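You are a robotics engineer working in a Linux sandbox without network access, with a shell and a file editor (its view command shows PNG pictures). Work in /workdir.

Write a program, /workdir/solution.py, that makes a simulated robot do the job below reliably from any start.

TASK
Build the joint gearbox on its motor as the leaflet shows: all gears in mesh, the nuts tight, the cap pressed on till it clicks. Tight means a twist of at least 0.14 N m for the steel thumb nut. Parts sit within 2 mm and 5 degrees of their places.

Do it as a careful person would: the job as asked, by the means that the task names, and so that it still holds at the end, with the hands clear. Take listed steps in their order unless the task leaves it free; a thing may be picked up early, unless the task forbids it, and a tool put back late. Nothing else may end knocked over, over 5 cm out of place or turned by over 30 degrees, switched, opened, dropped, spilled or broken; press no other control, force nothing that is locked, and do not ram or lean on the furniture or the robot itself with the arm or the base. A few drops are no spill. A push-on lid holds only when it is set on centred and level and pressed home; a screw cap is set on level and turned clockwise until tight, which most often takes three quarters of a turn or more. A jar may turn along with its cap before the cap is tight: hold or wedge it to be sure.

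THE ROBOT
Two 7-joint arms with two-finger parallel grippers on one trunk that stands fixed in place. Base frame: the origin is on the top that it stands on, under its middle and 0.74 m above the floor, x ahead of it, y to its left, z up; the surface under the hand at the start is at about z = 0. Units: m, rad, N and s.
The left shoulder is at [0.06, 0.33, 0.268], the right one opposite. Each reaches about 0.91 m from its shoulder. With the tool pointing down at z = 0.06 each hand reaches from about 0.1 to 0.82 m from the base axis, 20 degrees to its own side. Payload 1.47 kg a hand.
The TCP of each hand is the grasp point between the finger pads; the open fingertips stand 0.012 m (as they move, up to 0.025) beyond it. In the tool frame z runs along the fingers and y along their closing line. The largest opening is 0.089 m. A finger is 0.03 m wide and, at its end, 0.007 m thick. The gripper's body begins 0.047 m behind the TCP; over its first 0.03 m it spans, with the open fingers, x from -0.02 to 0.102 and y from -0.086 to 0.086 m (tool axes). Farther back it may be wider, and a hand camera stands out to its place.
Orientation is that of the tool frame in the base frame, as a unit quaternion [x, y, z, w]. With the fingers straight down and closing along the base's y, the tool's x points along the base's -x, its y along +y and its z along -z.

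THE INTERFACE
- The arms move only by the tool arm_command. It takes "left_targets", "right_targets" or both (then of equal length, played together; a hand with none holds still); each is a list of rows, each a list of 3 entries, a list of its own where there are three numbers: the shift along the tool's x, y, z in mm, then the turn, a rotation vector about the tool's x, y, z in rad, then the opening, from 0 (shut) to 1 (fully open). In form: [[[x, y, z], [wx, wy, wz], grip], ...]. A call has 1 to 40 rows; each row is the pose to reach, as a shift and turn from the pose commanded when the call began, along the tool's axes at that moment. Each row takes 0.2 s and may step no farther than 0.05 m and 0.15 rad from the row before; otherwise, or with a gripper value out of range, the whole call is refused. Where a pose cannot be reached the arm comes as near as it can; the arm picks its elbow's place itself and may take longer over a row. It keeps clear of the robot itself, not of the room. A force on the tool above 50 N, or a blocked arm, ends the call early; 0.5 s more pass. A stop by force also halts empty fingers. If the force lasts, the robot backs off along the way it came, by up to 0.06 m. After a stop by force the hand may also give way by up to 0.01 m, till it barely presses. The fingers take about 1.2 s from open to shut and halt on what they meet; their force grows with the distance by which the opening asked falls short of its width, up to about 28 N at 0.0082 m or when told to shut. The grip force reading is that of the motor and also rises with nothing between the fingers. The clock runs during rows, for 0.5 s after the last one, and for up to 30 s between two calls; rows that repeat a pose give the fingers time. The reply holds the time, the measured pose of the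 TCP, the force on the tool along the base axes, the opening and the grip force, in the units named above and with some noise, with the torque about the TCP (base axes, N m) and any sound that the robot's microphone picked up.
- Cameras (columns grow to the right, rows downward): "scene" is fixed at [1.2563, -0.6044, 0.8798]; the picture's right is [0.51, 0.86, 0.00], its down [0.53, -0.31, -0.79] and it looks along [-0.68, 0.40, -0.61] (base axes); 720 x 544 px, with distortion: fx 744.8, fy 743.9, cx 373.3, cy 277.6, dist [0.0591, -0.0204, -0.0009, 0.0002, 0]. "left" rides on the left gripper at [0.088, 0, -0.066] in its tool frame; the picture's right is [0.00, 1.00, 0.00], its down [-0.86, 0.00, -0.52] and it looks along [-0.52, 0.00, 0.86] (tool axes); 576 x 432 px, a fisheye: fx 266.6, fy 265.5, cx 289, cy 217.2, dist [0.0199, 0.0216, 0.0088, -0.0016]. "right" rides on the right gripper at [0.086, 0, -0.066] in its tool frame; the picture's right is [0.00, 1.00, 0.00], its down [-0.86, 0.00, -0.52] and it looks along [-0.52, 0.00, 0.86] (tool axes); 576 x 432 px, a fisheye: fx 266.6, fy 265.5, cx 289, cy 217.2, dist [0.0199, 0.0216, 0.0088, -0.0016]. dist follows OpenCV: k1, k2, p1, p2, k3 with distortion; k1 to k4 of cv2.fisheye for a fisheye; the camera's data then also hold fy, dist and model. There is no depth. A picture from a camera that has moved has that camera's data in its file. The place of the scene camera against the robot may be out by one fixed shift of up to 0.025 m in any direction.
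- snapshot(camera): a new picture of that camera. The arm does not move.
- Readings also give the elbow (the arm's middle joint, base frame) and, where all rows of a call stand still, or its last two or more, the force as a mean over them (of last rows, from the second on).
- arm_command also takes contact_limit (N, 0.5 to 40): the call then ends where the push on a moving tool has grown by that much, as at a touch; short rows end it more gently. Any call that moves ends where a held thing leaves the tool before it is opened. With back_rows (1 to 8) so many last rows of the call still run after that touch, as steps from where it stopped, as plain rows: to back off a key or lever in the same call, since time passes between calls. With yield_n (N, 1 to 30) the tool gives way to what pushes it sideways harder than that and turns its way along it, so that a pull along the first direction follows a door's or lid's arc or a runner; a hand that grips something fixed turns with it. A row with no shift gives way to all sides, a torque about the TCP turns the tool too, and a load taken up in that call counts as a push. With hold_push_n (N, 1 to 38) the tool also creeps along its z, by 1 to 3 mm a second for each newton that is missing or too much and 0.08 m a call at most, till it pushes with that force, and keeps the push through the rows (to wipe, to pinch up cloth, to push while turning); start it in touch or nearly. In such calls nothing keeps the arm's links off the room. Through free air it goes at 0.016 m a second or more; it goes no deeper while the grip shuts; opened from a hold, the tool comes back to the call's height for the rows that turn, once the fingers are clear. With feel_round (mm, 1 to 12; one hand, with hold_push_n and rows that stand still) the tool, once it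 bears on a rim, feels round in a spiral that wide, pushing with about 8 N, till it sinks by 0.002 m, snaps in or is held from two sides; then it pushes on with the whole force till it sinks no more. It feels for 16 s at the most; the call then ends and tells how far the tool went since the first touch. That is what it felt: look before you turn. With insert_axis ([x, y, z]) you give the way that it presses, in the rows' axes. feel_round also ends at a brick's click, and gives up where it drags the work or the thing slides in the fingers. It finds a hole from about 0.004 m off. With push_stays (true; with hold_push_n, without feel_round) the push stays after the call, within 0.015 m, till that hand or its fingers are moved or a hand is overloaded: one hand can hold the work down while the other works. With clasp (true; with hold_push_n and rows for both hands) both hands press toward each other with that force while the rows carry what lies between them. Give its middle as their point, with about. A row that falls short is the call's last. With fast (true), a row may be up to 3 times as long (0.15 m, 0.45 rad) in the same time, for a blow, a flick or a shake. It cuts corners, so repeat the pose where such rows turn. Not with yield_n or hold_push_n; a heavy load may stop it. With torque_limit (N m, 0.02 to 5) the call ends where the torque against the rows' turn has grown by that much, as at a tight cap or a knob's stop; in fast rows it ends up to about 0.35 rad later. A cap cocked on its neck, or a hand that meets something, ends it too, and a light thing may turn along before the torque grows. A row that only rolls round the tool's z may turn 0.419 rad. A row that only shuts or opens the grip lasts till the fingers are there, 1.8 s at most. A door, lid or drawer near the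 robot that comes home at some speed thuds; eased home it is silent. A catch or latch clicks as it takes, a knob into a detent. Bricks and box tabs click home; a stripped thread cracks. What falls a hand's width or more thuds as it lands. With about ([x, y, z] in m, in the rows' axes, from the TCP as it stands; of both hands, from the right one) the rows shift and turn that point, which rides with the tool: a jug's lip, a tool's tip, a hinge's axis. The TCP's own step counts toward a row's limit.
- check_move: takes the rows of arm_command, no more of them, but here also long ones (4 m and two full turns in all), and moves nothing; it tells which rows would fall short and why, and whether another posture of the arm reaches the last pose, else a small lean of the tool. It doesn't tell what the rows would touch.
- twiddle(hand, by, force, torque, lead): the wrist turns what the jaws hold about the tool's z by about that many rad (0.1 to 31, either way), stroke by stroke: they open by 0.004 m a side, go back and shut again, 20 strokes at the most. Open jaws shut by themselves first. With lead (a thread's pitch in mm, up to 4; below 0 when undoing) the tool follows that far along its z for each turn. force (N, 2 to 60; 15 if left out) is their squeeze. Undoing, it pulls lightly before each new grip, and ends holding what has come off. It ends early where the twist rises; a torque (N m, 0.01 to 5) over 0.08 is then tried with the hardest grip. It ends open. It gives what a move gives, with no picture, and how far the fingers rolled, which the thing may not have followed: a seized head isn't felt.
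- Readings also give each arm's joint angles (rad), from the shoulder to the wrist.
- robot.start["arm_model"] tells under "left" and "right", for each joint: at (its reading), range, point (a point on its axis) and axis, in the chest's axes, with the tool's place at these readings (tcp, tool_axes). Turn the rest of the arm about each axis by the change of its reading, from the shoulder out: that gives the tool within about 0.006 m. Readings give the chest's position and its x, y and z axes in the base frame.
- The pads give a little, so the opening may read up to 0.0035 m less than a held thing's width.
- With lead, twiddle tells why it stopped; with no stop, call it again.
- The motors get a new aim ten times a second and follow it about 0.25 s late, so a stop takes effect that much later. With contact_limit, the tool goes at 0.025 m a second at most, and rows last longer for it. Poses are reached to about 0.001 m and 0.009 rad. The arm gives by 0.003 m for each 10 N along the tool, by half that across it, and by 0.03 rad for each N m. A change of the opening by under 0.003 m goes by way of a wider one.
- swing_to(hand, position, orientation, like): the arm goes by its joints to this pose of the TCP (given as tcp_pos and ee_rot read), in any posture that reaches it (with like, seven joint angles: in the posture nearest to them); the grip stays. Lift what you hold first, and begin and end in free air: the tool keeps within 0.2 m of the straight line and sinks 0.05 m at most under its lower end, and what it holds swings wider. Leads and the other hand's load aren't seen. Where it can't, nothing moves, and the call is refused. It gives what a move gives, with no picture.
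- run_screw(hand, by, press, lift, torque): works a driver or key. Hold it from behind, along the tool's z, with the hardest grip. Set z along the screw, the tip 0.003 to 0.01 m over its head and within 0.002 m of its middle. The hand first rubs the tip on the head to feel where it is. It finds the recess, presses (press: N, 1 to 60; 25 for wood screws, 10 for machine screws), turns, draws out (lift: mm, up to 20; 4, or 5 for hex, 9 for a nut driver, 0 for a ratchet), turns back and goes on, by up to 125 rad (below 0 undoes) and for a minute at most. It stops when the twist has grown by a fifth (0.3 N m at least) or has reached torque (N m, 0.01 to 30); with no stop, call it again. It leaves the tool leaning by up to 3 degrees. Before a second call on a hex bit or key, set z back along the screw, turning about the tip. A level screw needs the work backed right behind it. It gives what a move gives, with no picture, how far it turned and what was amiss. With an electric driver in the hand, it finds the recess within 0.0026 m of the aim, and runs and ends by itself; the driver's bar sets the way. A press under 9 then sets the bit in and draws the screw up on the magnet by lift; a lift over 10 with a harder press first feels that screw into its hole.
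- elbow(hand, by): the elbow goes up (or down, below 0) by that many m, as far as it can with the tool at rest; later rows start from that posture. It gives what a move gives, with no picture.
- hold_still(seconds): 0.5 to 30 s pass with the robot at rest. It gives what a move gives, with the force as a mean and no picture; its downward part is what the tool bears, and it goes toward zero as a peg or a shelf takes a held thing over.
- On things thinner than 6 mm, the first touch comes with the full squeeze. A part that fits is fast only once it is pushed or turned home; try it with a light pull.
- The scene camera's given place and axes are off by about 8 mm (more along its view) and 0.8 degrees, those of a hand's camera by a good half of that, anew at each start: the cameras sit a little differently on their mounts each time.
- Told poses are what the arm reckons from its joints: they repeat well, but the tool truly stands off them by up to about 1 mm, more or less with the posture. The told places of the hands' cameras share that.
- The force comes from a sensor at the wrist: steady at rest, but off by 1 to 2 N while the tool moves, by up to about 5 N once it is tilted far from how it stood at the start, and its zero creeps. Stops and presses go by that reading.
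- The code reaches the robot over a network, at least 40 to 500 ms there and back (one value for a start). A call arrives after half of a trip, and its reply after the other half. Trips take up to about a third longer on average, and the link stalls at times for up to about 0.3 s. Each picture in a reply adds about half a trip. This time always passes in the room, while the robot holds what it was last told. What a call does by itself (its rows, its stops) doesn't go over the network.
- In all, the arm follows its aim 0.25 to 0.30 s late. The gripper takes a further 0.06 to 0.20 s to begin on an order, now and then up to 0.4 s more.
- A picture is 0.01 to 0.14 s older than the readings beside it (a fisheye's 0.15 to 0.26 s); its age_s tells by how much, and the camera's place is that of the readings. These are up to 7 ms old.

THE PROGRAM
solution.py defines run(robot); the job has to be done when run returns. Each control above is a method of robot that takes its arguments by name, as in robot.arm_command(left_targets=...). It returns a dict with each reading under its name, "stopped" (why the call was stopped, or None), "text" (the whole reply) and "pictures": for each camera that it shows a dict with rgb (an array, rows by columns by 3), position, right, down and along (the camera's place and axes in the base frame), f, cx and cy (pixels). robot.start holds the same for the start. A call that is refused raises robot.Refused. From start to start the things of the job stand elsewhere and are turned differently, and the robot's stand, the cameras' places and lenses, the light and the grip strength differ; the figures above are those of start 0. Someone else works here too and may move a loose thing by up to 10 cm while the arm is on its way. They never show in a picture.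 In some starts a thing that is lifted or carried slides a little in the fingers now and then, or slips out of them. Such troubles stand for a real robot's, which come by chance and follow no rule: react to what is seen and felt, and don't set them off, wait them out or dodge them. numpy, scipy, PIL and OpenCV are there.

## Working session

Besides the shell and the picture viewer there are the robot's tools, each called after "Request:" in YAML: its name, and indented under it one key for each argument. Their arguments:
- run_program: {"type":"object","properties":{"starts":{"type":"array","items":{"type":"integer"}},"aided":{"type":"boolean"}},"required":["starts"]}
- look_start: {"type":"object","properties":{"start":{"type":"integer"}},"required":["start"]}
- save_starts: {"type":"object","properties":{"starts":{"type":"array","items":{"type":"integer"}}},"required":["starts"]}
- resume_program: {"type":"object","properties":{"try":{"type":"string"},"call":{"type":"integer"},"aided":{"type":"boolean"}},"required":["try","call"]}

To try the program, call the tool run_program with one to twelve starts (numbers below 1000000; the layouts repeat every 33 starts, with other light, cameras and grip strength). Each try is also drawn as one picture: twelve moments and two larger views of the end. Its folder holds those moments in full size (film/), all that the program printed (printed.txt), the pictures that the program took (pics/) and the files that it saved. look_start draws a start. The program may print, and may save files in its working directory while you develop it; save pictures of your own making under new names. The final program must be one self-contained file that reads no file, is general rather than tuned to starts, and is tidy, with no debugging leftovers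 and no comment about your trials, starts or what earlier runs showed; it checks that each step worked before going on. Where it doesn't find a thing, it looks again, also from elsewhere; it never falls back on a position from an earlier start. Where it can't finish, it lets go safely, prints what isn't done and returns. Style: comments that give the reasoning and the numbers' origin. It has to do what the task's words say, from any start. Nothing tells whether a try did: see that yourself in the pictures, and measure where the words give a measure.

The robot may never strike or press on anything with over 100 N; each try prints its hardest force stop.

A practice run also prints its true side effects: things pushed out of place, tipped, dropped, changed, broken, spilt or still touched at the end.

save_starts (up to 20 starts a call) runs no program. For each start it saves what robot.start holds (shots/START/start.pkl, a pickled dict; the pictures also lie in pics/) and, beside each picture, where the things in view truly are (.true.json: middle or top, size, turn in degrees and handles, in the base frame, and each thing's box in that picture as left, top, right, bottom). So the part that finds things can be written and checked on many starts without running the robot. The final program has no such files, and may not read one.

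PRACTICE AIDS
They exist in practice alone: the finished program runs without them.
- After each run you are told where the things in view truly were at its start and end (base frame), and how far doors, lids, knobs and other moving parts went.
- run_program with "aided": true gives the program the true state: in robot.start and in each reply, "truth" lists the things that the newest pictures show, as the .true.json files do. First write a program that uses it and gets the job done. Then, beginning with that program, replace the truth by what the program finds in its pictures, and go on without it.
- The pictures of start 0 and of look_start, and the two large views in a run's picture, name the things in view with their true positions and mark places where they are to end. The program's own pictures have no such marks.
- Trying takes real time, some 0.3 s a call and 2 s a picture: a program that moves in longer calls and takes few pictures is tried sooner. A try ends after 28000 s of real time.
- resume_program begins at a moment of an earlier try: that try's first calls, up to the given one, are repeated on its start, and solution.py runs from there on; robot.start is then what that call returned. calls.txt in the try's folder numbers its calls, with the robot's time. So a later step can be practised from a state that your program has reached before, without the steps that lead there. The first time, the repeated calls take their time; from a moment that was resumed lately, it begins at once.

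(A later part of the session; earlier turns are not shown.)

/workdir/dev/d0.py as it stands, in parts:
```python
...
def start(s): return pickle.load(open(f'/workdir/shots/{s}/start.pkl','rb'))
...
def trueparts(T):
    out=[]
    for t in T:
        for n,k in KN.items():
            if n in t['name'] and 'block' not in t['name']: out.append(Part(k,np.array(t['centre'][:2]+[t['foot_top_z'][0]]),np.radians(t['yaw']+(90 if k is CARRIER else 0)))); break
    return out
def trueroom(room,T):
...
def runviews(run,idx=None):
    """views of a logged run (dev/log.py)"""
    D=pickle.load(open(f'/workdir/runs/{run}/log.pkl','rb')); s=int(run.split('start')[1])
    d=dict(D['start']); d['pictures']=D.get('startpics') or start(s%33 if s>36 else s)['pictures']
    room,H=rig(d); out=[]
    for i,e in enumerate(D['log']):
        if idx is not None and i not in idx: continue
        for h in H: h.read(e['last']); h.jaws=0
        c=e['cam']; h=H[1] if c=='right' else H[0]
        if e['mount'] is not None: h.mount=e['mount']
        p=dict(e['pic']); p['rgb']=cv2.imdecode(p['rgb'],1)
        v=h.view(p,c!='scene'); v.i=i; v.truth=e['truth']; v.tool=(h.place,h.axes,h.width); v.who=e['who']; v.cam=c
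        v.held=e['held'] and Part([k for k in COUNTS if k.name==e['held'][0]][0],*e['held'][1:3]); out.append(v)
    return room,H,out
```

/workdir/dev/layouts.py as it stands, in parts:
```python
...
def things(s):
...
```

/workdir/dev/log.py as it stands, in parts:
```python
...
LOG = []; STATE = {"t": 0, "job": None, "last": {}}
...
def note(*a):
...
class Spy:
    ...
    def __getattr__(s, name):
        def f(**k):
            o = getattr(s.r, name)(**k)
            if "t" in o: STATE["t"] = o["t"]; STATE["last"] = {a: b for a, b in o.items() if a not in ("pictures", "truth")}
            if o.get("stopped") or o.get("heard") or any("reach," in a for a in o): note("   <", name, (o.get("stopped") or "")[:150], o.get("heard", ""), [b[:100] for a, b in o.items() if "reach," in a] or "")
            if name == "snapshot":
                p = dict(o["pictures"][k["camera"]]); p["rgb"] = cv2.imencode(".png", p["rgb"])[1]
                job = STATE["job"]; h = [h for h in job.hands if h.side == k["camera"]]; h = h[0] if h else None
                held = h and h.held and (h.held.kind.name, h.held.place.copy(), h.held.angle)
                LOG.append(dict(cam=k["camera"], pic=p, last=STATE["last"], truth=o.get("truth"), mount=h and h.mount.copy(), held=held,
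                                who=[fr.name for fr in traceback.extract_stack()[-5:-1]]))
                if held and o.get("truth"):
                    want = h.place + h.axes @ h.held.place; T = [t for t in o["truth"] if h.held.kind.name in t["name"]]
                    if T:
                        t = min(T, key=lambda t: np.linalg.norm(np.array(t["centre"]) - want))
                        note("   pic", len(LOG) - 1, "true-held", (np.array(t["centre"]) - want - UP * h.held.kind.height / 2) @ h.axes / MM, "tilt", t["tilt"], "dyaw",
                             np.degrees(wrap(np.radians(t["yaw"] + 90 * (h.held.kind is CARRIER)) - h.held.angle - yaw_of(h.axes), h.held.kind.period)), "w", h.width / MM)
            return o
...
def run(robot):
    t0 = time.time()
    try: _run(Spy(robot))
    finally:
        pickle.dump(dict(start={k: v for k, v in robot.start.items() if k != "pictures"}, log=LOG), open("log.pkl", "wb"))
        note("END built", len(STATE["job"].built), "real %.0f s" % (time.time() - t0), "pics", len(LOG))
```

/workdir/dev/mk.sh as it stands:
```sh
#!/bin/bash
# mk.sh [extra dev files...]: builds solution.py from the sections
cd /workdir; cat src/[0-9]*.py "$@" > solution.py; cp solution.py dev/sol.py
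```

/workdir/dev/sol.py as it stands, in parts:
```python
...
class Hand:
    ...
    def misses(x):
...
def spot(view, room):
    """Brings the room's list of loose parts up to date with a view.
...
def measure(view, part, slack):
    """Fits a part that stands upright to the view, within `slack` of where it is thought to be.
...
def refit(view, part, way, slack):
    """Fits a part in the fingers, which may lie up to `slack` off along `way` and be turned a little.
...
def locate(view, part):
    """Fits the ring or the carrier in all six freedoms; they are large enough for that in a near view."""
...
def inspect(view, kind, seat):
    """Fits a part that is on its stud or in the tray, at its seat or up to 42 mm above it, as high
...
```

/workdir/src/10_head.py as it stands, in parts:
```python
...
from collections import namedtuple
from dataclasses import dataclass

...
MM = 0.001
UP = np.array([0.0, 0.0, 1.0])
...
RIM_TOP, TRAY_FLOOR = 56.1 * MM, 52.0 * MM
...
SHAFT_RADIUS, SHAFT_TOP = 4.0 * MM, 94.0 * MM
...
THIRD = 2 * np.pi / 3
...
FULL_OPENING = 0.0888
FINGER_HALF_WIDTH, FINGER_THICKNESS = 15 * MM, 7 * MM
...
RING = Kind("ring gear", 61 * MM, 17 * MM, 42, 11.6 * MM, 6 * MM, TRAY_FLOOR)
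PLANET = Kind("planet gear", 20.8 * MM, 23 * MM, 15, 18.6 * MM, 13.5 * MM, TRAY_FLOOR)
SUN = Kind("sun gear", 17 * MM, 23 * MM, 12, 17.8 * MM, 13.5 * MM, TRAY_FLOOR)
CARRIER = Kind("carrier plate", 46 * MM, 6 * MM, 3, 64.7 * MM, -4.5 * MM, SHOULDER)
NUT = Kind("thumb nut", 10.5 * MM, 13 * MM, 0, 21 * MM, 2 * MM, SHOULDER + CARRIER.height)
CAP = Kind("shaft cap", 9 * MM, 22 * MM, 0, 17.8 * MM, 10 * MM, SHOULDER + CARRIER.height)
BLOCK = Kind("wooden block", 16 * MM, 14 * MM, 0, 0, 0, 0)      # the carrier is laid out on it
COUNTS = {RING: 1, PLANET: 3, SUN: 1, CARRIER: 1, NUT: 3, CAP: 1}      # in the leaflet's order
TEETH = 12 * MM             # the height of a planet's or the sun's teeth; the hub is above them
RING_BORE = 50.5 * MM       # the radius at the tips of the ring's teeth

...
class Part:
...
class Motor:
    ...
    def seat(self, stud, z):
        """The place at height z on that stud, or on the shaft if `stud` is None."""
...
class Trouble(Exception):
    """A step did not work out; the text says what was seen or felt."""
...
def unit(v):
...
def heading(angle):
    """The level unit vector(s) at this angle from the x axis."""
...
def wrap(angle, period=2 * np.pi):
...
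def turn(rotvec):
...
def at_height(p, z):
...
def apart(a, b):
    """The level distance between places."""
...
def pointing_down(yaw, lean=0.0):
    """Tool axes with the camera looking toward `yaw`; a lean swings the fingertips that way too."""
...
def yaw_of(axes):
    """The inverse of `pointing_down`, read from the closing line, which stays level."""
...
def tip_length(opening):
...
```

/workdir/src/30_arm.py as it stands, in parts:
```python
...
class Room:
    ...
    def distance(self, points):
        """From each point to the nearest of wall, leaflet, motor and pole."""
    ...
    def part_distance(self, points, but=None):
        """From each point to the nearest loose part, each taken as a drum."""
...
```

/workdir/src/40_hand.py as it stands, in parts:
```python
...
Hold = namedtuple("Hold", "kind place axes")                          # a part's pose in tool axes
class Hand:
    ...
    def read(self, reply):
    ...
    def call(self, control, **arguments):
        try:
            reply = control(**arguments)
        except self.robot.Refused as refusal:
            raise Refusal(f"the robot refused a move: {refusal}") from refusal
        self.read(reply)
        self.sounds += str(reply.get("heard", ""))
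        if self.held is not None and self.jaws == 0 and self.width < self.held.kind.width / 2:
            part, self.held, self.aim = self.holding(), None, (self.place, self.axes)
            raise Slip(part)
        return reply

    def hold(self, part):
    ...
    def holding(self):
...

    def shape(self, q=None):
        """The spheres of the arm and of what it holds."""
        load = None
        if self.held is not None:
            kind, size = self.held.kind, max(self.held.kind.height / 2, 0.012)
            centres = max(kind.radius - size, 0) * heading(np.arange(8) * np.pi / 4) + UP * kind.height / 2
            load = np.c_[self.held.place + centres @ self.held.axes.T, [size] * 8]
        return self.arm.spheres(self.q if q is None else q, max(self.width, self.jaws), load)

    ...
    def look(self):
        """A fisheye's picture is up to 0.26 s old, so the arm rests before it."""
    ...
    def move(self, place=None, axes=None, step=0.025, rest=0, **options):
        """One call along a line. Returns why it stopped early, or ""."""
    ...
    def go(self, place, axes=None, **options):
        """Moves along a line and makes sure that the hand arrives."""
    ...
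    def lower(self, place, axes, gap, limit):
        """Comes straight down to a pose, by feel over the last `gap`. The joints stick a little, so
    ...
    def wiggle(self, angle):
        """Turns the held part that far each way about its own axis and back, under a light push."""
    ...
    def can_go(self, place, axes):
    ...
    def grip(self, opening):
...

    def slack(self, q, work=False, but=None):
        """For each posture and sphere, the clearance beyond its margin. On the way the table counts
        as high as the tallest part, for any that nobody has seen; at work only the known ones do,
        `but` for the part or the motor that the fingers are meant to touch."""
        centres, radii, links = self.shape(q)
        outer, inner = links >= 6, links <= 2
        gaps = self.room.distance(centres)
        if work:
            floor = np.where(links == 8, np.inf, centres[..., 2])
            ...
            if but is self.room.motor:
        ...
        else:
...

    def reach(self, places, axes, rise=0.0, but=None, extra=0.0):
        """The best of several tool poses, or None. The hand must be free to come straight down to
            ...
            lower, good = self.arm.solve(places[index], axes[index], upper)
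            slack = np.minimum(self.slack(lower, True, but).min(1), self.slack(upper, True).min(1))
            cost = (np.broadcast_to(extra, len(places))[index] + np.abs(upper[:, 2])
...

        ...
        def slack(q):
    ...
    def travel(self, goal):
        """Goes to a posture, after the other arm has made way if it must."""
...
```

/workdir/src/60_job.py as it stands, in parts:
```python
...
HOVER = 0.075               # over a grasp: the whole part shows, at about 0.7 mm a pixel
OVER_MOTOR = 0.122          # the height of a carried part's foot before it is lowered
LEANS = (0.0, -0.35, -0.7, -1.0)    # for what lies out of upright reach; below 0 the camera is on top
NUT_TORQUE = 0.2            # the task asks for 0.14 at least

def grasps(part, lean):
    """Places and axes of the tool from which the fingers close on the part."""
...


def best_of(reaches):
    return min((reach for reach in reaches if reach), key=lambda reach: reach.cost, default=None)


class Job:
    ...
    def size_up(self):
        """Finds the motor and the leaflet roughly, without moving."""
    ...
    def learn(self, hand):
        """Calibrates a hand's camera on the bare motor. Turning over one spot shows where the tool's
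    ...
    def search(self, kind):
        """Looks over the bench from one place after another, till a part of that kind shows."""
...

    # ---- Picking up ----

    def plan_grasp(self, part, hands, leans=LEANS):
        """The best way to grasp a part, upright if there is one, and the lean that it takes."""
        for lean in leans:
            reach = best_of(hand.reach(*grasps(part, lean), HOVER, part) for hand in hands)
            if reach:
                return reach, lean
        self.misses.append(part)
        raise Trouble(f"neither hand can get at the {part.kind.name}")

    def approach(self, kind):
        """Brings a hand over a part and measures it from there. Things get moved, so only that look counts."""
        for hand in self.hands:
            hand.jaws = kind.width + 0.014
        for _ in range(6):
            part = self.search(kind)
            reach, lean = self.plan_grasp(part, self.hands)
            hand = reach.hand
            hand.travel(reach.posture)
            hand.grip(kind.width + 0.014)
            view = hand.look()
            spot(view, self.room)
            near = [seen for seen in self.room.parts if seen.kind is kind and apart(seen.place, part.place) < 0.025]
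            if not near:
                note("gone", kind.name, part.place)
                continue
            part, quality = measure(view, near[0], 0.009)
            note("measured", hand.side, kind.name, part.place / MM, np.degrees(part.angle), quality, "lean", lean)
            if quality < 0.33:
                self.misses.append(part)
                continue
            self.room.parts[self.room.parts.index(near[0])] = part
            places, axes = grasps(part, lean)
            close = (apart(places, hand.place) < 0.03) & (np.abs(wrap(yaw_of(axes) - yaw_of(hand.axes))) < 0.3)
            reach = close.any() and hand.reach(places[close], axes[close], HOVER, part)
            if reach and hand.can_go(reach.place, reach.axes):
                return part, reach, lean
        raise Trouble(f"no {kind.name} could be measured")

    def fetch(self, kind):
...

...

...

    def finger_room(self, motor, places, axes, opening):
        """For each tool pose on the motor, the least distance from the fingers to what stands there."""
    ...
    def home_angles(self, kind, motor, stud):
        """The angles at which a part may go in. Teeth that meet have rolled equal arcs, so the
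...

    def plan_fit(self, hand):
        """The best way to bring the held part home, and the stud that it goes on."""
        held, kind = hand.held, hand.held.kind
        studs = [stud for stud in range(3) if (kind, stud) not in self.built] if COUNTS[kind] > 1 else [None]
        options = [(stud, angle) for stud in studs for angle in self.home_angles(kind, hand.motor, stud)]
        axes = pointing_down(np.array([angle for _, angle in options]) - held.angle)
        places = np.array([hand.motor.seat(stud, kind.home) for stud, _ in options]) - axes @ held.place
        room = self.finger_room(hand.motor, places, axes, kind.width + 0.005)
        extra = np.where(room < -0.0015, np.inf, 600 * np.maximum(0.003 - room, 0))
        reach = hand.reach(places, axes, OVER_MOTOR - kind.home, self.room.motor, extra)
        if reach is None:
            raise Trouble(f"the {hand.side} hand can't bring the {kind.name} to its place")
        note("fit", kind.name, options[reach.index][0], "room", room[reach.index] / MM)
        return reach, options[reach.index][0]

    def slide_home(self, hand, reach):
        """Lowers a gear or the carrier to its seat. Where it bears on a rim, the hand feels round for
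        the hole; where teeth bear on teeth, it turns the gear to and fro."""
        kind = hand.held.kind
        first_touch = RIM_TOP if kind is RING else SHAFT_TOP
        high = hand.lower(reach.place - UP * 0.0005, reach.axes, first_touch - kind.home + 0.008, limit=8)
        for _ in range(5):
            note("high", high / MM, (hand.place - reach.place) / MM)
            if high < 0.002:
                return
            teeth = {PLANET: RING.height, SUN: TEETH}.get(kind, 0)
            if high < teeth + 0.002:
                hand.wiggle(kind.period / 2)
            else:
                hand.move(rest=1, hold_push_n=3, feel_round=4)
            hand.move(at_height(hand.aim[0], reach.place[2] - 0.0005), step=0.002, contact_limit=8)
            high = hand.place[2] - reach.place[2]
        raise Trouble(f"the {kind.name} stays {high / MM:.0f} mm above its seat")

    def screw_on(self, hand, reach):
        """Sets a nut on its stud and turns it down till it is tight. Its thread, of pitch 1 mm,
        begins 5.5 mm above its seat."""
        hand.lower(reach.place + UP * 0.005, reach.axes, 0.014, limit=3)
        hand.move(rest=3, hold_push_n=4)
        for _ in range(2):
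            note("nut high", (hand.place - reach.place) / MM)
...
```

```bash
cd /workdir; python - <<'E'
def sub(f,a,b,n=1):
    s=open(f).read(); assert s.count(a)>=1,(f,a); open(f,'w').write(s.replace(a,b) if n==0 else s.replace(a,b,n))
f='src/40_hand.py'
sub(f,"self.width < self.held.kind.width / 2:","self.width < RING.width / 2:      # the thinnest hold")
sub(f,"    def shape(self, q=None):","    def shape(self, q=None, opening=None):")
sub(f,"max(self.width, self.jaws), load)","opening or max(self.width, self.jaws), load)")
sub(f,"def slack(self, q, work=False, but=None):","def slack(self, q, work=False, but=None, opening=None):")
sub(f,"        centres, radii, links = self.shape(q)\n        outer, inner","        centres, radii, links = self.shape(q, opening)\n        outer, inner")
sub(f,"but=None, extra=0.0):","but=None, extra=0.0, opening=None):")
sub(f,"self.slack(lower, True, but).min(1), self.slack(upper, True).min(1))","self.slack(lower, True, but, opening), self.slack(upper, True, None, opening)).min(1)")
f='src/60_job.py'
s=open(f).read()
a=s.index("def grasps(");b=s.index("def best_of(")
s=s[:a]+'''Grasp = namedtuple("Grasp", "reach lean width opening")


def grasps(part, lean):
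    """Places and axes of the tool from which the fingers close on the part, and how wide it is there."""
    kind, width = part.kind, part.kind.width
    if kind is RING:            # across its wall, with the inner pad on two teeth
        spokes = np.repeat(np.arange(0, 42, 2) * kind.period, 2)
        yaws, spots = spokes + np.resize([0.5, -0.5], 42) * np.pi, 0.055 * heading(spokes)
    elif kind is CARRIER:       # leaning fingers would not centre in its fork; they take an arm
        spokes, width = np.repeat(np.arange(3) * THIRD, 2), 0.02 if lean else width
        yaws = spokes + np.resize([0, np.pi], 6) + (0 if lean else np.pi / 2)
        spots = (0.031 if lean else CARRIER_ARM - width / 2) * heading(spokes)
    else:                       # a planet off the pads' middle, so that the fingers fit inside the ring
        yaws = np.arange(24) * np.pi / 12
        spots = heading(yaws) * (0.006 if kind is PLANET and not lean else 0)
    # Leaning fingers hold near their lower corner.
    axes, corner, tip = pointing_down(yaws, lean), FINGER_HALF_WIDTH * np.sign(lean), tip_length(width)
    places = spots - axes @ [corner * 2 / 3, 0, tip]
    places[:, 2] = kind.tips - (axes @ [corner, 0, tip])[:, 2]
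    places, axes = part.place + places @ part.axes.T, part.axes @ axes
    lowest = places[:, 2] + axes[:, 2, 2] * tip - np.abs(axes[:, 2, :2]) @ [FINGER_HALF_WIDTH, width / 2 + 0.012]
    places[:, 2] += np.maximum(0.001 - lowest, 0)
    return places, axes, width


'''+s[b:]
a=s.index("    # ---- Picking up ----");b=s.index("    def finger_room(")
s=s[:a]+'''    # ---- Picking up ----

    def plan_grasp(self, part, hands):
        """The best way to grasp a part: upright and with 7 mm of play a side, if there is room for that."""
        for lean, play in itertools.product(LEANS, (0.007, 0.003)):
            places, axes, width = grasps(part, lean)
            reach = best_of(hand.reach(places, axes, HOVER, part, opening=width + 2 * play) for hand in hands)
            if reach:
                return Grasp(reach, lean, width, width + 2 * play)
        return None

    def approach(self, kind):
        """Brings a hand over a part and measures it from there. Things get moved, so only that look counts."""
        for _ in range(8):
            part = self.search(kind)
            grasp = self.plan_grasp(part, self.hands)
            if grasp is None:
                note("no grasp", kind.name, part.place / MM)
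                self.misses.append(part)
                continue
            hand = grasp.reach.hand
            hand.travel(grasp.reach.posture)
            hand.grip(grasp.opening)
            view = hand.look()
            spot(view, self.room)
            near = [seen for seen in self.room.parts if seen.kind is kind and apart(seen.place, part.place) < 0.025]
            if not near:
                note("gone", kind.name, part.place / MM)
                continue
            part, quality = measure(view, near[0], 0.009)
            note("measured", hand.side, kind.name, part.place / MM, np.degrees(part.angle), quality, "lean", grasp.lean)
            if quality < 0.33:
                self.misses.append(part)
                continue
            self.room.parts[self.room.parts.index(near[0])] = part
            if kind is CARRIER and part.place[2] > 0 and not any(other.kind is BLOCK for other in self.room.parts):
                self.room.parts.append(Part(BLOCK, at_height(part.place, 0), trust=np.inf))
            places, axes, _ = grasps(part, grasp.lean)
            close = (apart(places, hand.place) < 0.03) & (np.abs(wrap(yaw_of(axes) - yaw_of(hand.axes))) < 0.3)
            reach = close.any() and hand.reach(places[close], axes[close], HOVER, part, opening=grasp.opening)
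            if reach and hand.can_go(reach.place, reach.axes):
                return part, grasp._replace(reach=reach)
        raise Trouble(f"no {kind.name} could be measured")

    def close_on(self, part, grasp):
        """Lowers the open fingers round a part, closes them and looks how it sits between them."""
        reach, kind = grasp.reach, part.kind
        hand = reach.hand
        hand.go(reach.place + UP * (HOVER - 0.02), reach.axes)
        if hand.lower(reach.place, reach.axes, 0.03, limit=6) > 0.002:
            raise Trouble(f"the fingers met something beside the {kind.name}")
        hand.grip(0.0)
        note("grip", kind.name, hand.width / MM, (hand.place - reach.place) / MM)
        if abs(hand.width - grasp.width) > 0.0025:
            raise Trouble(f"what the fingers closed on was not as wide as a {kind.name}")
        # Closing has pushed the part to the middle between the pads.
        closing = hand.axes[:, 1]
        part = replace(part, place=part.place + closing * ((hand.place - reach.place) @ closing))
        seen, quality = refit(hand.look(), part, unit(np.cross(closing, UP)), 0.012)
        note("gripped", (seen.place - part.place) @ hand.axes / MM, np.degrees(seen.angle - part.angle), quality)
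        if quality < 0.15 or apart(seen.place, part.place) > 0.004:
            raise Trouble(f"the {kind.name} is not in the middle of the fingers")
        hand.hold(seen if kind not in (RING, CARRIER) else part)

    def check_hold(self, hand):
        """Looks whether the held part has slid down in the fingers, and returns where it is now."""
        view, part = hand.look(), hand.holding()
        seen, quality = locate(view, part) if part.kind in (RING, CARRIER) else refit(view, part, UP, 0.012)
        note("hold", (seen.place - part.place) @ hand.axes / MM, "spin", np.degrees(seen.angle - part.angle), "tilt", np.degrees(seen.tilt), quality)
        if quality < 0.15:
            raise Trouble(f"the {part.kind.name} has shifted in the fingers")
        hand.hold(seen)
        return seen

    def fetch(self, kind):
        """Picks up a part of that kind with upright fingers, and returns the hand."""
        for _ in range(3):
            part, grasp = self.approach(kind)
            hand = grasp.reach.hand
            self.close_on(part, grasp)
            self.room.parts.remove(part)
            hand.go(grasp.reach.place + UP * HOVER, step=0.012)
            if not grasp.lean:
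                return hand
            self.put_down(hand)
        raise Trouble(f"the {kind.name} could not be brought into upright reach")

    def put_down(self, hand):
        """Sets the held part upright on a free spot where this hand can take it with upright fingers."""
        held, room = hand.held, self.room
        grid = np.array(list(itertools.product(np.arange(-0.3, 0.31, 0.03), repeat=2)))
        spots = room.motor.middle + np.c_[grid, np.zeros(len(grid))] @ turn(UP * room.motor.square).T
        free = np.minimum(room.distance(spots + UP * 0.01), room.part_distance(spots)) - held.kind.radius
        worth = np.minimum(free, 0.06) * 10 - np.abs(apart(spots, hand.arm.shoulder) - 0.45) - apart(spots, hand.place) / 2
        spots = spots[np.argsort(-worth)[:6]]
        axes = np.tile(turn(np.outer(np.arange(8) * np.pi / 4, UP)) @ held.axes.T, (len(spots), 1, 1))
        reach = hand.reach(np.repeat(spots, 8, 0) - axes @ held.place, axes, HOVER, extra=np.arange(len(axes)) // 8 * 0.1)
        if reach is None:
            raise Trouble(f"there is no free spot for the {held.kind.name}")
        hand.travel(reach.posture)
        hand.lower(reach.place - UP * 0.001, reach.axes, 0.025, limit=4)
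        part = hand.holding()
        room.parts.append(Part(held.kind, at_height(part.place, 0), part.angle, trust=2 + 10 * held.kind.radius))
        self.let_go(hand, HOVER)

    @staticmethod
    def let_go(hand, rise):
        """Opens just enough to be free, as room is short on the motor, and rises."""
        hand.held = None
        hand.grip(hand.width + 0.005)
        hand.go(hand.aim[0] + UP * rise, step=0.012)

    # ---- Building ----

'''+s[b:]
a=s.index("    def plan_fit(")
s=s[:a]+'''    def plan_fit(self, hand):
        """The best way to bring the held part home, and the stud that it goes on."""
        held, kind = hand.held, hand.held.kind
        studs = [stud for stud in range(3) if (kind, stud) not in self.built] if COUNTS[kind] > 1 else [None]
        options = [(stud, angle) for stud in studs for angle in self.home_angles(kind, hand.motor, stud)]
        axes = turn(np.outer([angle for _, angle in options], UP)) @ held.axes.T
        places = np.array([hand.motor.seat(stud, kind.home) for stud, _ in options]) - axes @ held.place
        room = self.finger_room(hand.motor, places, axes, kind.width + 0.005)
        extra = np.where(room < -0.0015, np.inf, 600 * np.maximum(0.003 - room, 0))
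        reach = hand.reach(places, axes, OVER_MOTOR - kind.home, self.room.motor, extra)
        if reach is None:
            raise Trouble(f"the {hand.side} hand can't bring the {kind.name} to its place")
        note("fit", kind.name, options[reach.index][0], "room", room[reach.index] / MM)
        return reach, options[reach.index][0]

    def carry(self, hand):
        """Takes the held part over its place, and allows for how it has shifted on the way."""
        for _ in range(3):
            hand.travel(self.plan_fit(hand)[0].posture)
            if np.linalg.norm(self.check_hold(hand).tilt) > 0.12:
                raise Trouble(f"the {hand.held.kind.name} hangs askew in the fingers")
            reach, stud = self.plan_fit(hand)
            if np.abs(reach.posture - hand.q).max() < 0.35:
                return reach, stud
        raise Trouble(f"the {hand.held.kind.name} keeps shifting in the fingers")

    def slide_home(self, hand, reach):
        """Lowers a gear or the carrier to its seat. Where it bears on a rim, the hand feels round for
        the hole; where teeth bear on teeth, it turns the gear to and fro. The hand's own height would
        not tell a seated part that has slid in the fingers from one that hangs, so the camera does."""
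        kind = hand.held.kind
        first_touch = RIM_TOP if kind is RING else SHAFT_TOP
        hand.lower(reach.place - UP * 0.0005, reach.axes, first_touch - kind.home + 0.012, limit=8)
        for _ in range(6):
            part = self.check_hold(hand)
            high, slant = part.place[2] - kind.home, np.linalg.norm(part.tilt)
            note("high", high / MM, np.degrees(slant), (hand.place - reach.place) / MM)
            if high + slant * kind.radius < 0.0024:
                return
            if kind is RING and slant > 0.02:       # one side is in the tray; that way lies the room for the other
                hand.move(hand.aim[0] + unit(at_height(part.axes[:, 2], 0)) * 0.0015, step=0.001, contact_limit=8)
            elif high < {PLANET: RING.height, SUN: TEETH}.get(kind, -1) + 0.002:
                hand.wiggle(kind.period / 2)
            else:
                hand.move(rest=1, hold_push_n=3, feel_round=4)
            hand.move(at_height(hand.aim[0], (hand.place - hand.holding().place)[2] + kind.home - 0.0005), step=0.002, contact_limit=8)
        raise Trouble(f"the {kind.name} stays {high / MM:.0f} mm above its seat")

    def screw_on(self, hand, reach):
        """Sets a nut on its stud and turns it down till it is tight. Its thread, of pitch 1 mm,
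        begins 5.5 mm above its seat; the stud's top is 11 mm above it."""
        hand.lower(reach.place + UP * 0.005, reach.axes, 0.014, limit=3)
        hand.move(rest=3, hold_push_n=4)
        for _ in range(3):
            nut = self.check_hold(hand)
            note("nut high", (nut.place[2] - NUT.home) / MM, (hand.place - reach.place) / MM)
            if nut.place[2] < NUT.home + 0.008:
                break
            hand.move(rest=1, hold_push_n=4, feel_round=3)
        else:
            raise Trouble("the nut did not find its stud")
        hand.held = None
        hand.grip(hand.width + 0.005)       # higher on its head, so that the fingers clear the carrier
        hand.go(at_height(hand.aim[0], NUT.home + 0.0055 + 0.0055 + tip_length(NUT.width)), step=0.005)
        rolled = 0
        for _ in range(5):
            reply = hand.call(self.robot.twiddle, hand=hand.side, by=20, lead=1.0, torque=NUT_TORQUE)
            hand.aim, hand.jaws = (hand.place, hand.axes), hand.width
            rolled += reply.get("fingers rolled", 0)
            note("twiddle", (hand.place - reach.place) / MM, reply["stopped"], rolled)
            if "torque asked" in (reply["stopped"] or ""):
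                return
        raise Trouble("the nut did not come tight")

    def press_on(self, hand, reach):
        """Pushes the cap onto the shaft; it clicks at about 17 N, in its last millimetre."""
        hand.sounds = ""
        hand.lower(reach.place, reach.axes, SHAFT_TOP - CAP.home + 0.012, limit=5)
        for _ in range(3):
            cap = self.check_hold(hand)
            note("cap high", (cap.place[2] - CAP.home) / MM)
            if cap.place[2] < CAP.home + 0.005:
                break
            hand.move(rest=1, hold_push_n=3, feel_round=4)
        else:
            raise Trouble("the cap did not find the shaft")
        hand.move(hand.aim[0] - UP * 0.016, step=0.001, contact_limit=24)
        note("cap", (hand.place - reach.place) / MM, hand.sounds)
        if "snap" not in hand.sounds:
            raise Trouble("the cap did not click")

    def install(self, kind):
        hand = self.fetch(kind)
        reach, stud = self.carry(hand)
        {NUT: self.screw_on, CAP: self.press_on}.get(kind, self.slide_home)(hand, reach)
        self.let_go(hand, 0.16 - hand.place[2])
        view = hand.look()
        part, quality = inspect(view, kind, hand.motor.seat(stud, kind.home))
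        note("inspect", kind.name, (part.place - hand.motor.seat(stud, kind.home)) / MM, np.degrees(part.angle), quality)
        if kind in (RING, PLANET):
            ring, quality = inspect(view, RING, hand.motor.seat(None, RING.home))
            note("ring", np.degrees(ring.angle), quality)
            self.ring_angle = ring.angle
        self.built.append((kind, stud))

    def recover(self, trouble):
        """Gets the hands empty and clear of things."""
        if isinstance(trouble, Slip):
            self.room.parts.append(Part(trouble.part.kind, at_height(trouble.part.place, 0), trust=1 + 10 * trouble.part.kind.radius))
        for hand in self.hands:
            if not hand.held and hand.jaws == 0:
                hand.grip(hand.width + 0.008)
            if hand.place[2] < 0.15:
                hand.move(at_height(hand.place, 0.16), step=0.012)
            if hand.held:
                self.put_down(hand)


def run(robot):
    job = Job(robot)
    job.size_up()
    for hand in sorted(job.hands, key=lambda hand: -hand.slack(hand.q).min()):
        job.learn(hand)
    note("parts", len(job.room.parts))
    for kind, count in COUNTS.items():
        for _ in range(count):
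            for attempt in range(4):
                try:
                    job.install(kind)
                    break
                except Trouble as trouble:
                    note("TROUBLE", trouble)
                    if "was found" in str(trouble): return
                    job.recover(trouble)
            else:
                return


'''
open(f,'w').write(s)
sub('src/10_head.py',"from dataclasses import dataclass","from dataclasses import dataclass, replace")
sub('src/10_head.py',"RING_BORE = 50.5","CARRIER_ARM = 44.5 * MM     # from its middle to the end of an arm\nRING_BORE = 50.5")
f='dev/log.py'
sub(f,"held = h and h.held and (h.held.kind.name, h.held.place.copy(), h.held.angle)","held = h and h.held and (h.held.kind.name, h.held.place.copy(), h.held.axes.copy())")
s=open(f).read(); a=s.index("                if held and o.get"); b=s.index("            return o")
s=s[:a]+'''                for t in o.get("truth") or []:
                    if "leaflet" not in t["name"] and t["tilt"] > 3 and (t["name"], t["tilt"]) not in STATE.setdefault("tilts", set()):
                        STATE["tilts"].add((t["name"], t["tilt"])); note("   TILTED", len(LOG) - 1, t["name"], t["centre"], t["tilt"])
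'''+s[b:]
s=s.replace('''if o.get("stopped") or o.get("heard") or''','''if (o.get("stopped") and "changed by as much" not in o["stopped"]) or o.get("heard") or''').replace('[:150]','[:80]')
s=s.replace('''start={k: v for k, v in robot.start.items() if k != "pictures"}, log=LOG''','''start={k: v for k, v in robot.start.items() if k != "pictures"}, startpics=robot.start["pictures"], log=LOG''')
s=s.replace('''"pics", len(LOG))''','''"pics", len(LOG), "\\n" + " " * 2100)''')
open(f,'w').write(s)
sub('dev/d0.py',"v.held=e['held'] and Part([k for k in COUNTS if k.name==e['held'][0]][0],*e['held'][1:3])","v.held=e['held'] and Hold([k for k in COUNTS if k.name==e['held'][0]][0],*e['held'][1:3])")
E
dev/mk.sh dev/log.py; cat dev/fake.py
```

```text
"""kinematic stand-in for the robot: tests the planning only"""
import sys; from d0 import *
import sol
LOG=[]
def note(*a): LOG.append(' '.join(str(np.round(x,1)) if isinstance(x,(np.ndarray,float)) else str(x) for x in a))
sol.note=note
class Sim:
    class Refused(Exception): pass
    def __init__(s,d):
        s.start=d; s.arm={h:Arm(h,d) for h in SIDES}; s.q={h:np.array(d[h+'_joint angles']) for h in SIDES}; s.w={h:.0888 for h in SIDES}; s.n={'swing':0,'rows':0,'look':0}; s.path=[]; s.sweep=0
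    def reply(s,**k):
        o=dict(stopped=None,text='',**k)
        for h in SIDES:
            (p,),(R,)=s.arm[h].tool(s.q[h]); o.update({h+'_tcp_pos':p,h+'_ee_rot':Rotation.from_matrix(R).as_quat(),h+'_joint angles':s.q[h],h+'_grip_width':s.w[h]})
        return o
    def swing_to(s,hand,position,orientation,like):
        s.path.append((hand,s.q[hand].copy(),np.array(like),dict(s.q))); s.sweep+=np.abs(np.array(like)-s.q[hand]).max(); s.q[hand]=np.array(like); s.n['swing']+=1; return s.reply()
    def arm_command(s,left_targets=None,right_targets=None,**k):
        h,rows=('left',left_targets) if left_targets else ('right',right_targets); (p,),(R,)=s.arm[h].tool(s.q[h]); d,w,g=rows[-1]
        P=p+R@np.array(d)*MM
        if k.get('contact_limit')==24: P=p
        q,ok=s.arm[h].solve(P[None],(R@turn(w))[None],s.q[h][None])
        if not ok[0]: LOG.append(f'LINE not ok {h} {q.round(2)}')
        s.q[h]=q[0]; s.w[h]=g*FULL_OPENING if g>0 else s.kind.width; s.n['rows']+=len(rows); return s.reply(heard='snap')
    def check_move(s,**k): return {'text':'ok'}
    def hold_still(s,seconds): return s.reply()
    def twiddle(s,**k): o=s.reply(); o['stopped']='torque asked'; return o
def trial(st):
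    LOG.clear(); d=start(st); T=truth(st); r=Sim(d); tr=Room(); trueroom(tr,T)
    def look(h): r.n['look']+=1; return True
    Hand.look=look
    sol.calibrate=lambda v,t,m:(t,Motor(tr.motor.middle,tr.motor.square),0.); sol.find_stud=lambda v,m:tr.motor.stud
    sol.spot=lambda v,room:None; sol.measure=lambda v,p,s:(Part(p.kind,p.place,p.angle,p.trust),1.); sol.inspect=lambda v,k,s:(Part(k,s,.03),1.)
    def size_up(j):
        j.room.motor,j.room.leaflet,j.room.wall,j.room.doubt,j.room.parts=tr.motor,tr.leaflet,tr.wall,.02,list(tr.parts)
        for p in tr.parts: p.trust=2.
    Job.size_up=size_up
    def set_room(j,v,m,doubt): j.room.motor=m; j.room.doubt=doubt
    Job.set_room=set_room
    if not hasattr(Job,'_inst'): Job._inst=Job.install
    def inst(j,k): r.kind=k; j._inst(k); r.job=j
    Job.install=inst
    n={k:sum(p.kind is k for p in tr.parts) for k in KINDS}; sol.COUNTS.update({k:(3 if k in(PLANET,NUT) else 1) for k in KINDS})
    t0=time.time()
    try: sol.run(r)
    except Trouble as e: LOG.append(f'FATAL {e}')
    leans=[l.split()[1:3]+l.split()[-1:] for l in LOG if l.startswith('measured') and not l.endswith('lean 0.0')]
    rooms=[l.split()[-1] for l in LOG if l.startswith('fit')]
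    print(st,'seen',sum(n.values()),'built',len(r.job.built) if hasattr(r,'job') else 0,r.n,'sweep %.0f'%r.sweep,'%.0fs'%(time.time()-t0),''.join(l.split()[1][0] for l in LOG if l.startswith('measured')),leans,'minroom',min(map(float,rooms),default=None),*sorted(set(l for l in LOG if l.split()[0] in('TROUBLE','FATAL','LINE'))),flush=True)
    return r
if __name__=='__main__':
    for st in map(int,sys.argv[1:]): trial(st)
```

```bash
cd /workdir/dev; python - <<'E'
s=open('fake.py').read()
s=s.replace("sol.measure=lambda v,p,s:(Part(p.kind,p.place,p.angle,p.trust),1.);","sol.measure=lambda v,p,s:(replace(p),1.); sol.refit=lambda v,p,w,s:(p,1.); sol.locate=lambda v,p:(p,1.);")
s=s.replace("KINDS","COUNTS")
s=s.replace("s.w[h]=g*FULL_OPENING if g>0 else s.kind.width","s.w[h]=g*FULL_OPENING if g>0 else s.width")
s=s.replace("    Job.install=inst\n","""    Job.install=inst
    if not hasattr(Job,'_close'): Job._close=Job.close_on
    def close(j,p,g): r.width=g.width; j._close(p,g)
    Job.close_on=close
""")
s=s.replace("'minroom',min(map(float,rooms),default=None)","'rooms',rooms[1::2]")
open('fake.py','w').write(s)
E
(OMP_NUM_THREADS=1 python fake.py $(seq 0 16) > /tmp/fa.txt 2>&1 &  OMP_NUM_THREADS=1 python fake.py $(seq 17 32) > /tmp/fb.txt 2>&1; wait); cat /tmp/fa.txt /tmp/fb.txt | sed -e "s/{.*}//" -e "s/'//g" | cut -c1-260
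```

```text
0 seen 10 built 10  sweep 53 2s llllllrrrrr [[right, thumb, -0.4]] rooms [3.1, 2.1, 2.7, 3.5, 2.5, 3.9, 3.5, 5.5, 3.5, 3.8]
1 seen 10 built 10  sweep 53 2s llllllrrrrr [[left, sun, -0.4]] rooms [8.7, 3.4, 2.2, 3.4, 1.3, 3.9, 9.9, 3.5, 9.9, 3.8]
2 seen 10 built 10  sweep 57 3s llllllllllll [[left, carrier, -0.4], [left, shaft, -0.7]] rooms [3.1, 2.0, 2.8, 2.8, 2.3, 5.2, 3.5, 5.5, 9.9, 3.8]
3 seen 10 built 10  sweep 69 2s rllllllllrllll [[left, planet, -0.7], [left, planet, -0.7], [left, sun, -0.4], [left, thumb, -0.4]] rooms [3.1, 3.5, 3.4, 1.6, 2.3, 3.9, 9.9, 9.9, 3.5, 3.8]
4 seen 10 built 10  sweep 60 3s llrllllrrrrr [[left, carrier, -0.4], [right, thumb, -0.4]] rooms [7.7, 1.6, 1.4, 3.5, 2.3, 5.2, 5.5, 3.5, 9.9, 3.8]
5 seen 10 built 10  sweep 59 2s lllllllllrrr [[left, planet, -0.4], [left, planet, -0.7]] rooms [5.0, 1.4, 1.4, 2.2, 2.5, 3.9, 5.5, 3.5, 9.9, 3.8]
6 seen 10 built 10  sweep 55 2s lllrrrrrrrrr [[right, sun, -0.4], [right, thumb, -0.4]] rooms [6.8, 3.5, 3.5, 2.8, 2.5, 3.9, 9.9, 3.5, 9.9, 3.8]
7 seen 10 built 10  sweep 55 2s lllrrrrrrrr [[right, thumb, -0.7]] rooms [3.1, 1.4, 1.6, 2.7, 2.5, 3.9, 9.9, 9.9, 4.3, 3.8]
8 seen 10 built 10  sweep 56 2s llllllllllll [[left, sun, -0.4], [left, thumb, -0.7]] rooms [5.0, 2.0, 2.2, 2.0, 2.3, 3.9, 5.6, 9.9, 9.9, 3.8]
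9 seen 10 built 10  sweep 57 2s llrlllllrrrr [[left, carrier, -0.4], [right, thumb, -0.4]] rooms [6.8, 1.5, 2.8, 2.0, 2.5, 5.2, 4.3, 5.5, 9.9, 3.8]
10 seen 10 built 10  sweep 58 2s rrrllrlllll [[right, ring, -0.4]] rooms [10.7, 2.2, 1.4, 2.0, 2.5, 3.9, 3.5, 9.9, 5.5, 3.8]
11 seen 10 built 10  sweep 59 2s rrllllllrll [[left, sun, -0.4]] rooms [6.8, 2.1, 2.7, 2.0, 2.3, 3.9, 5.5, 9.9, 9.9, 3.8]
12 seen 10 built 10  sweep 62 2s lrrllllrrrr [[left, planet, -0.4]] rooms [6.8, 3.4, 2.8, 1.4, 2.5, 3.9, 9.9, 9.9, 4.3, 3.8]
13 seen 10 built 10  sweep 55 2s llrrrrrrlrrrr [[right, planet, -0.4], [right, carrier, -0.4], [right, thumb, -0.4]] rooms [5.0, 3.5, 2.0, 1.6, 2.3, 5.2, 9.9, 5.5, 5.5, 3.8]
14 seen 10 built 10  sweep 55 2s rrllrrrrrl [] rooms [7.7, 2.8, 3.4, 2.8, 2.5, 3.9, 4.3, 9.9, 9.9, 3.8]
15 seen 10 built 10  sweep 68 3s llrrlllrrllll [[right, planet, -0.4], [right, thumb, -0.7], [left, shaft, -0.4]] rooms [11.7, 1.4, 2.0, 2.8, 2.5, 3.9, 4.3, 5.6, 5.5, 3.8]
16 seen 10 built 10  sweep 58 2s rrrrlllrrr [] rooms [7.7, 1.4, 2.0, 2.1, 2.5, 3.9, 4.3, 5.5, 9.9, 3.8]
17 seen 10 built 10  sweep 58 2s llrllllllrr [[left, thumb, -0.7]] rooms [4.3, 2.8, 3.4, 2.1, 2.3, 3.9, 9.9, 3.5, 5.5, 3.8]
18 seen 10 built 10  sweep 56 2s llllllllllrrr [[left, thumb, -0.4], [left, thumb, -0.4], [right, thumb, -0.7]] rooms [7.7, 1.4, 2.7, 3.5, 1.3, 3.9, 5.5, 9.9, 4.3, 3.8]
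19 seen 10 built 10  sweep 54 2s rrllrrrrlll [[right, sun, -0.4]] rooms [5.0, 1.4, 1.4, 1.4, 2.3, 3.9, 9.9, 9.9, 4.3, 3.8]
20 seen 10 built 10  sweep 53 2s lrrrlrrrlr [] rooms [5.0, 2.1, 2.7, 2.7, 1.3, 3.9, 3.5, 9.9, 3.5, 3.8]
21 seen 10 built 10  sweep 59 2s lllllrlllll [[left, planet, -0.4]] rooms [3.1, 2.8, 1.5, 0.8, 2.5, 3.9, 9.9, 3.5, 5.5, 3.8]
22 seen 10 built 10  sweep 57 2s llllrrrrrrrr [[right, carrier, -0.4], [right, thumb, -0.4]] rooms [5.9, 3.5, 2.8, 1.6, 2.5, 5.2, 9.9, 4.3, 9.9, 3.8]
23 seen 10 built 10  sweep 62 2s lllllllrrlll [[left, planet, -0.7], [left, shaft, -0.4]] rooms [3.1, 2.2, 2.8, 2.8, 2.5, 3.9, 9.9, 3.5, 9.9, 3.8]
24 seen 10 built 10  sweep 57 3s lllllllllllrr [[left, planet, -0.4], [left, carrier, -0.4], [left, thumb, -0.7]] rooms [11.7, 1.4, 1.6, 2.8, 2.5, 5.2, 5.5, 3.5, 5.5, 3.8]
25 seen 10 built 10  sweep 63 3s rrlrrllllll [[right, planet, -0.7]] rooms [5.9, 3.4, 2.2, 1.4, 2.3, 3.9, 5.5, 9.9, 3.5, 3.8]
26 seen 10 built 10  sweep 62 2s llrlllllllrr [[left, planet, -0.7], [left, sun, -0.4]] rooms [4.3, 1.4, 2.7, 1.4, 2.3, 3.9, 9.9, 3.5, 3.5, 3.8]
27 seen 10 built 10  sweep 60 2s lrrrrrrrrrr [[right, sun, -0.4]] rooms [5.0, 2.2, 1.5, -0.1, 2.5, 3.9, 4.3, 9.9, 4.3, 3.8]
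28 seen 10 built 10  sweep 57 2s lrlllllrrrll [[left, planet, -0.4], [left, shaft, -0.4]] rooms [4.3, 3.5, 2.8, 3.4, 2.3, 3.9, 3.5, 9.9, 4.3, 3.8]
29 seen 10 built 10  sweep 67 3s llrrrrrrlllll [[right, carrier, -0.4], [left, thumb, -0.4], [left, shaft, -0.7]] rooms [7.7, 3.5, 1.6, 1.0, 2.5, 5.2, 9.9, 9.9, 9.9, 3.8]
30 seen 10 built 10  sweep 55 3s rrrlllllllll [[right, planet, -0.4], [left, shaft, -0.7]] rooms [7.7, 3.5, 3.4, 1.4, 2.5, 3.9, 4.3, 9.9, 9.9, 3.8]
31 seen 10 built 10  sweep 60 3s llllllrrrrrrr [[right, thumb, -0.4], [right, thumb, -0.4], [right, shaft, -0.4]] rooms [5.9, 1.4, 2.0, 2.8, 2.5, 3.9, 9.9, 3.5, 9.9, 3.8]
32 seen 10 built 10  sweep 57 2s llllllllllrr [[left, carrier, -0.4], [left, thumb, -0.7]] rooms [7.7, 3.4, 2.8, 2.7, 2.5, 5.2, 9.9, 5.5, 5.5, 3.8]
```

```bash
cd /workdir; dev/mk.sh dev/log.py
```

```text
(no output)
```

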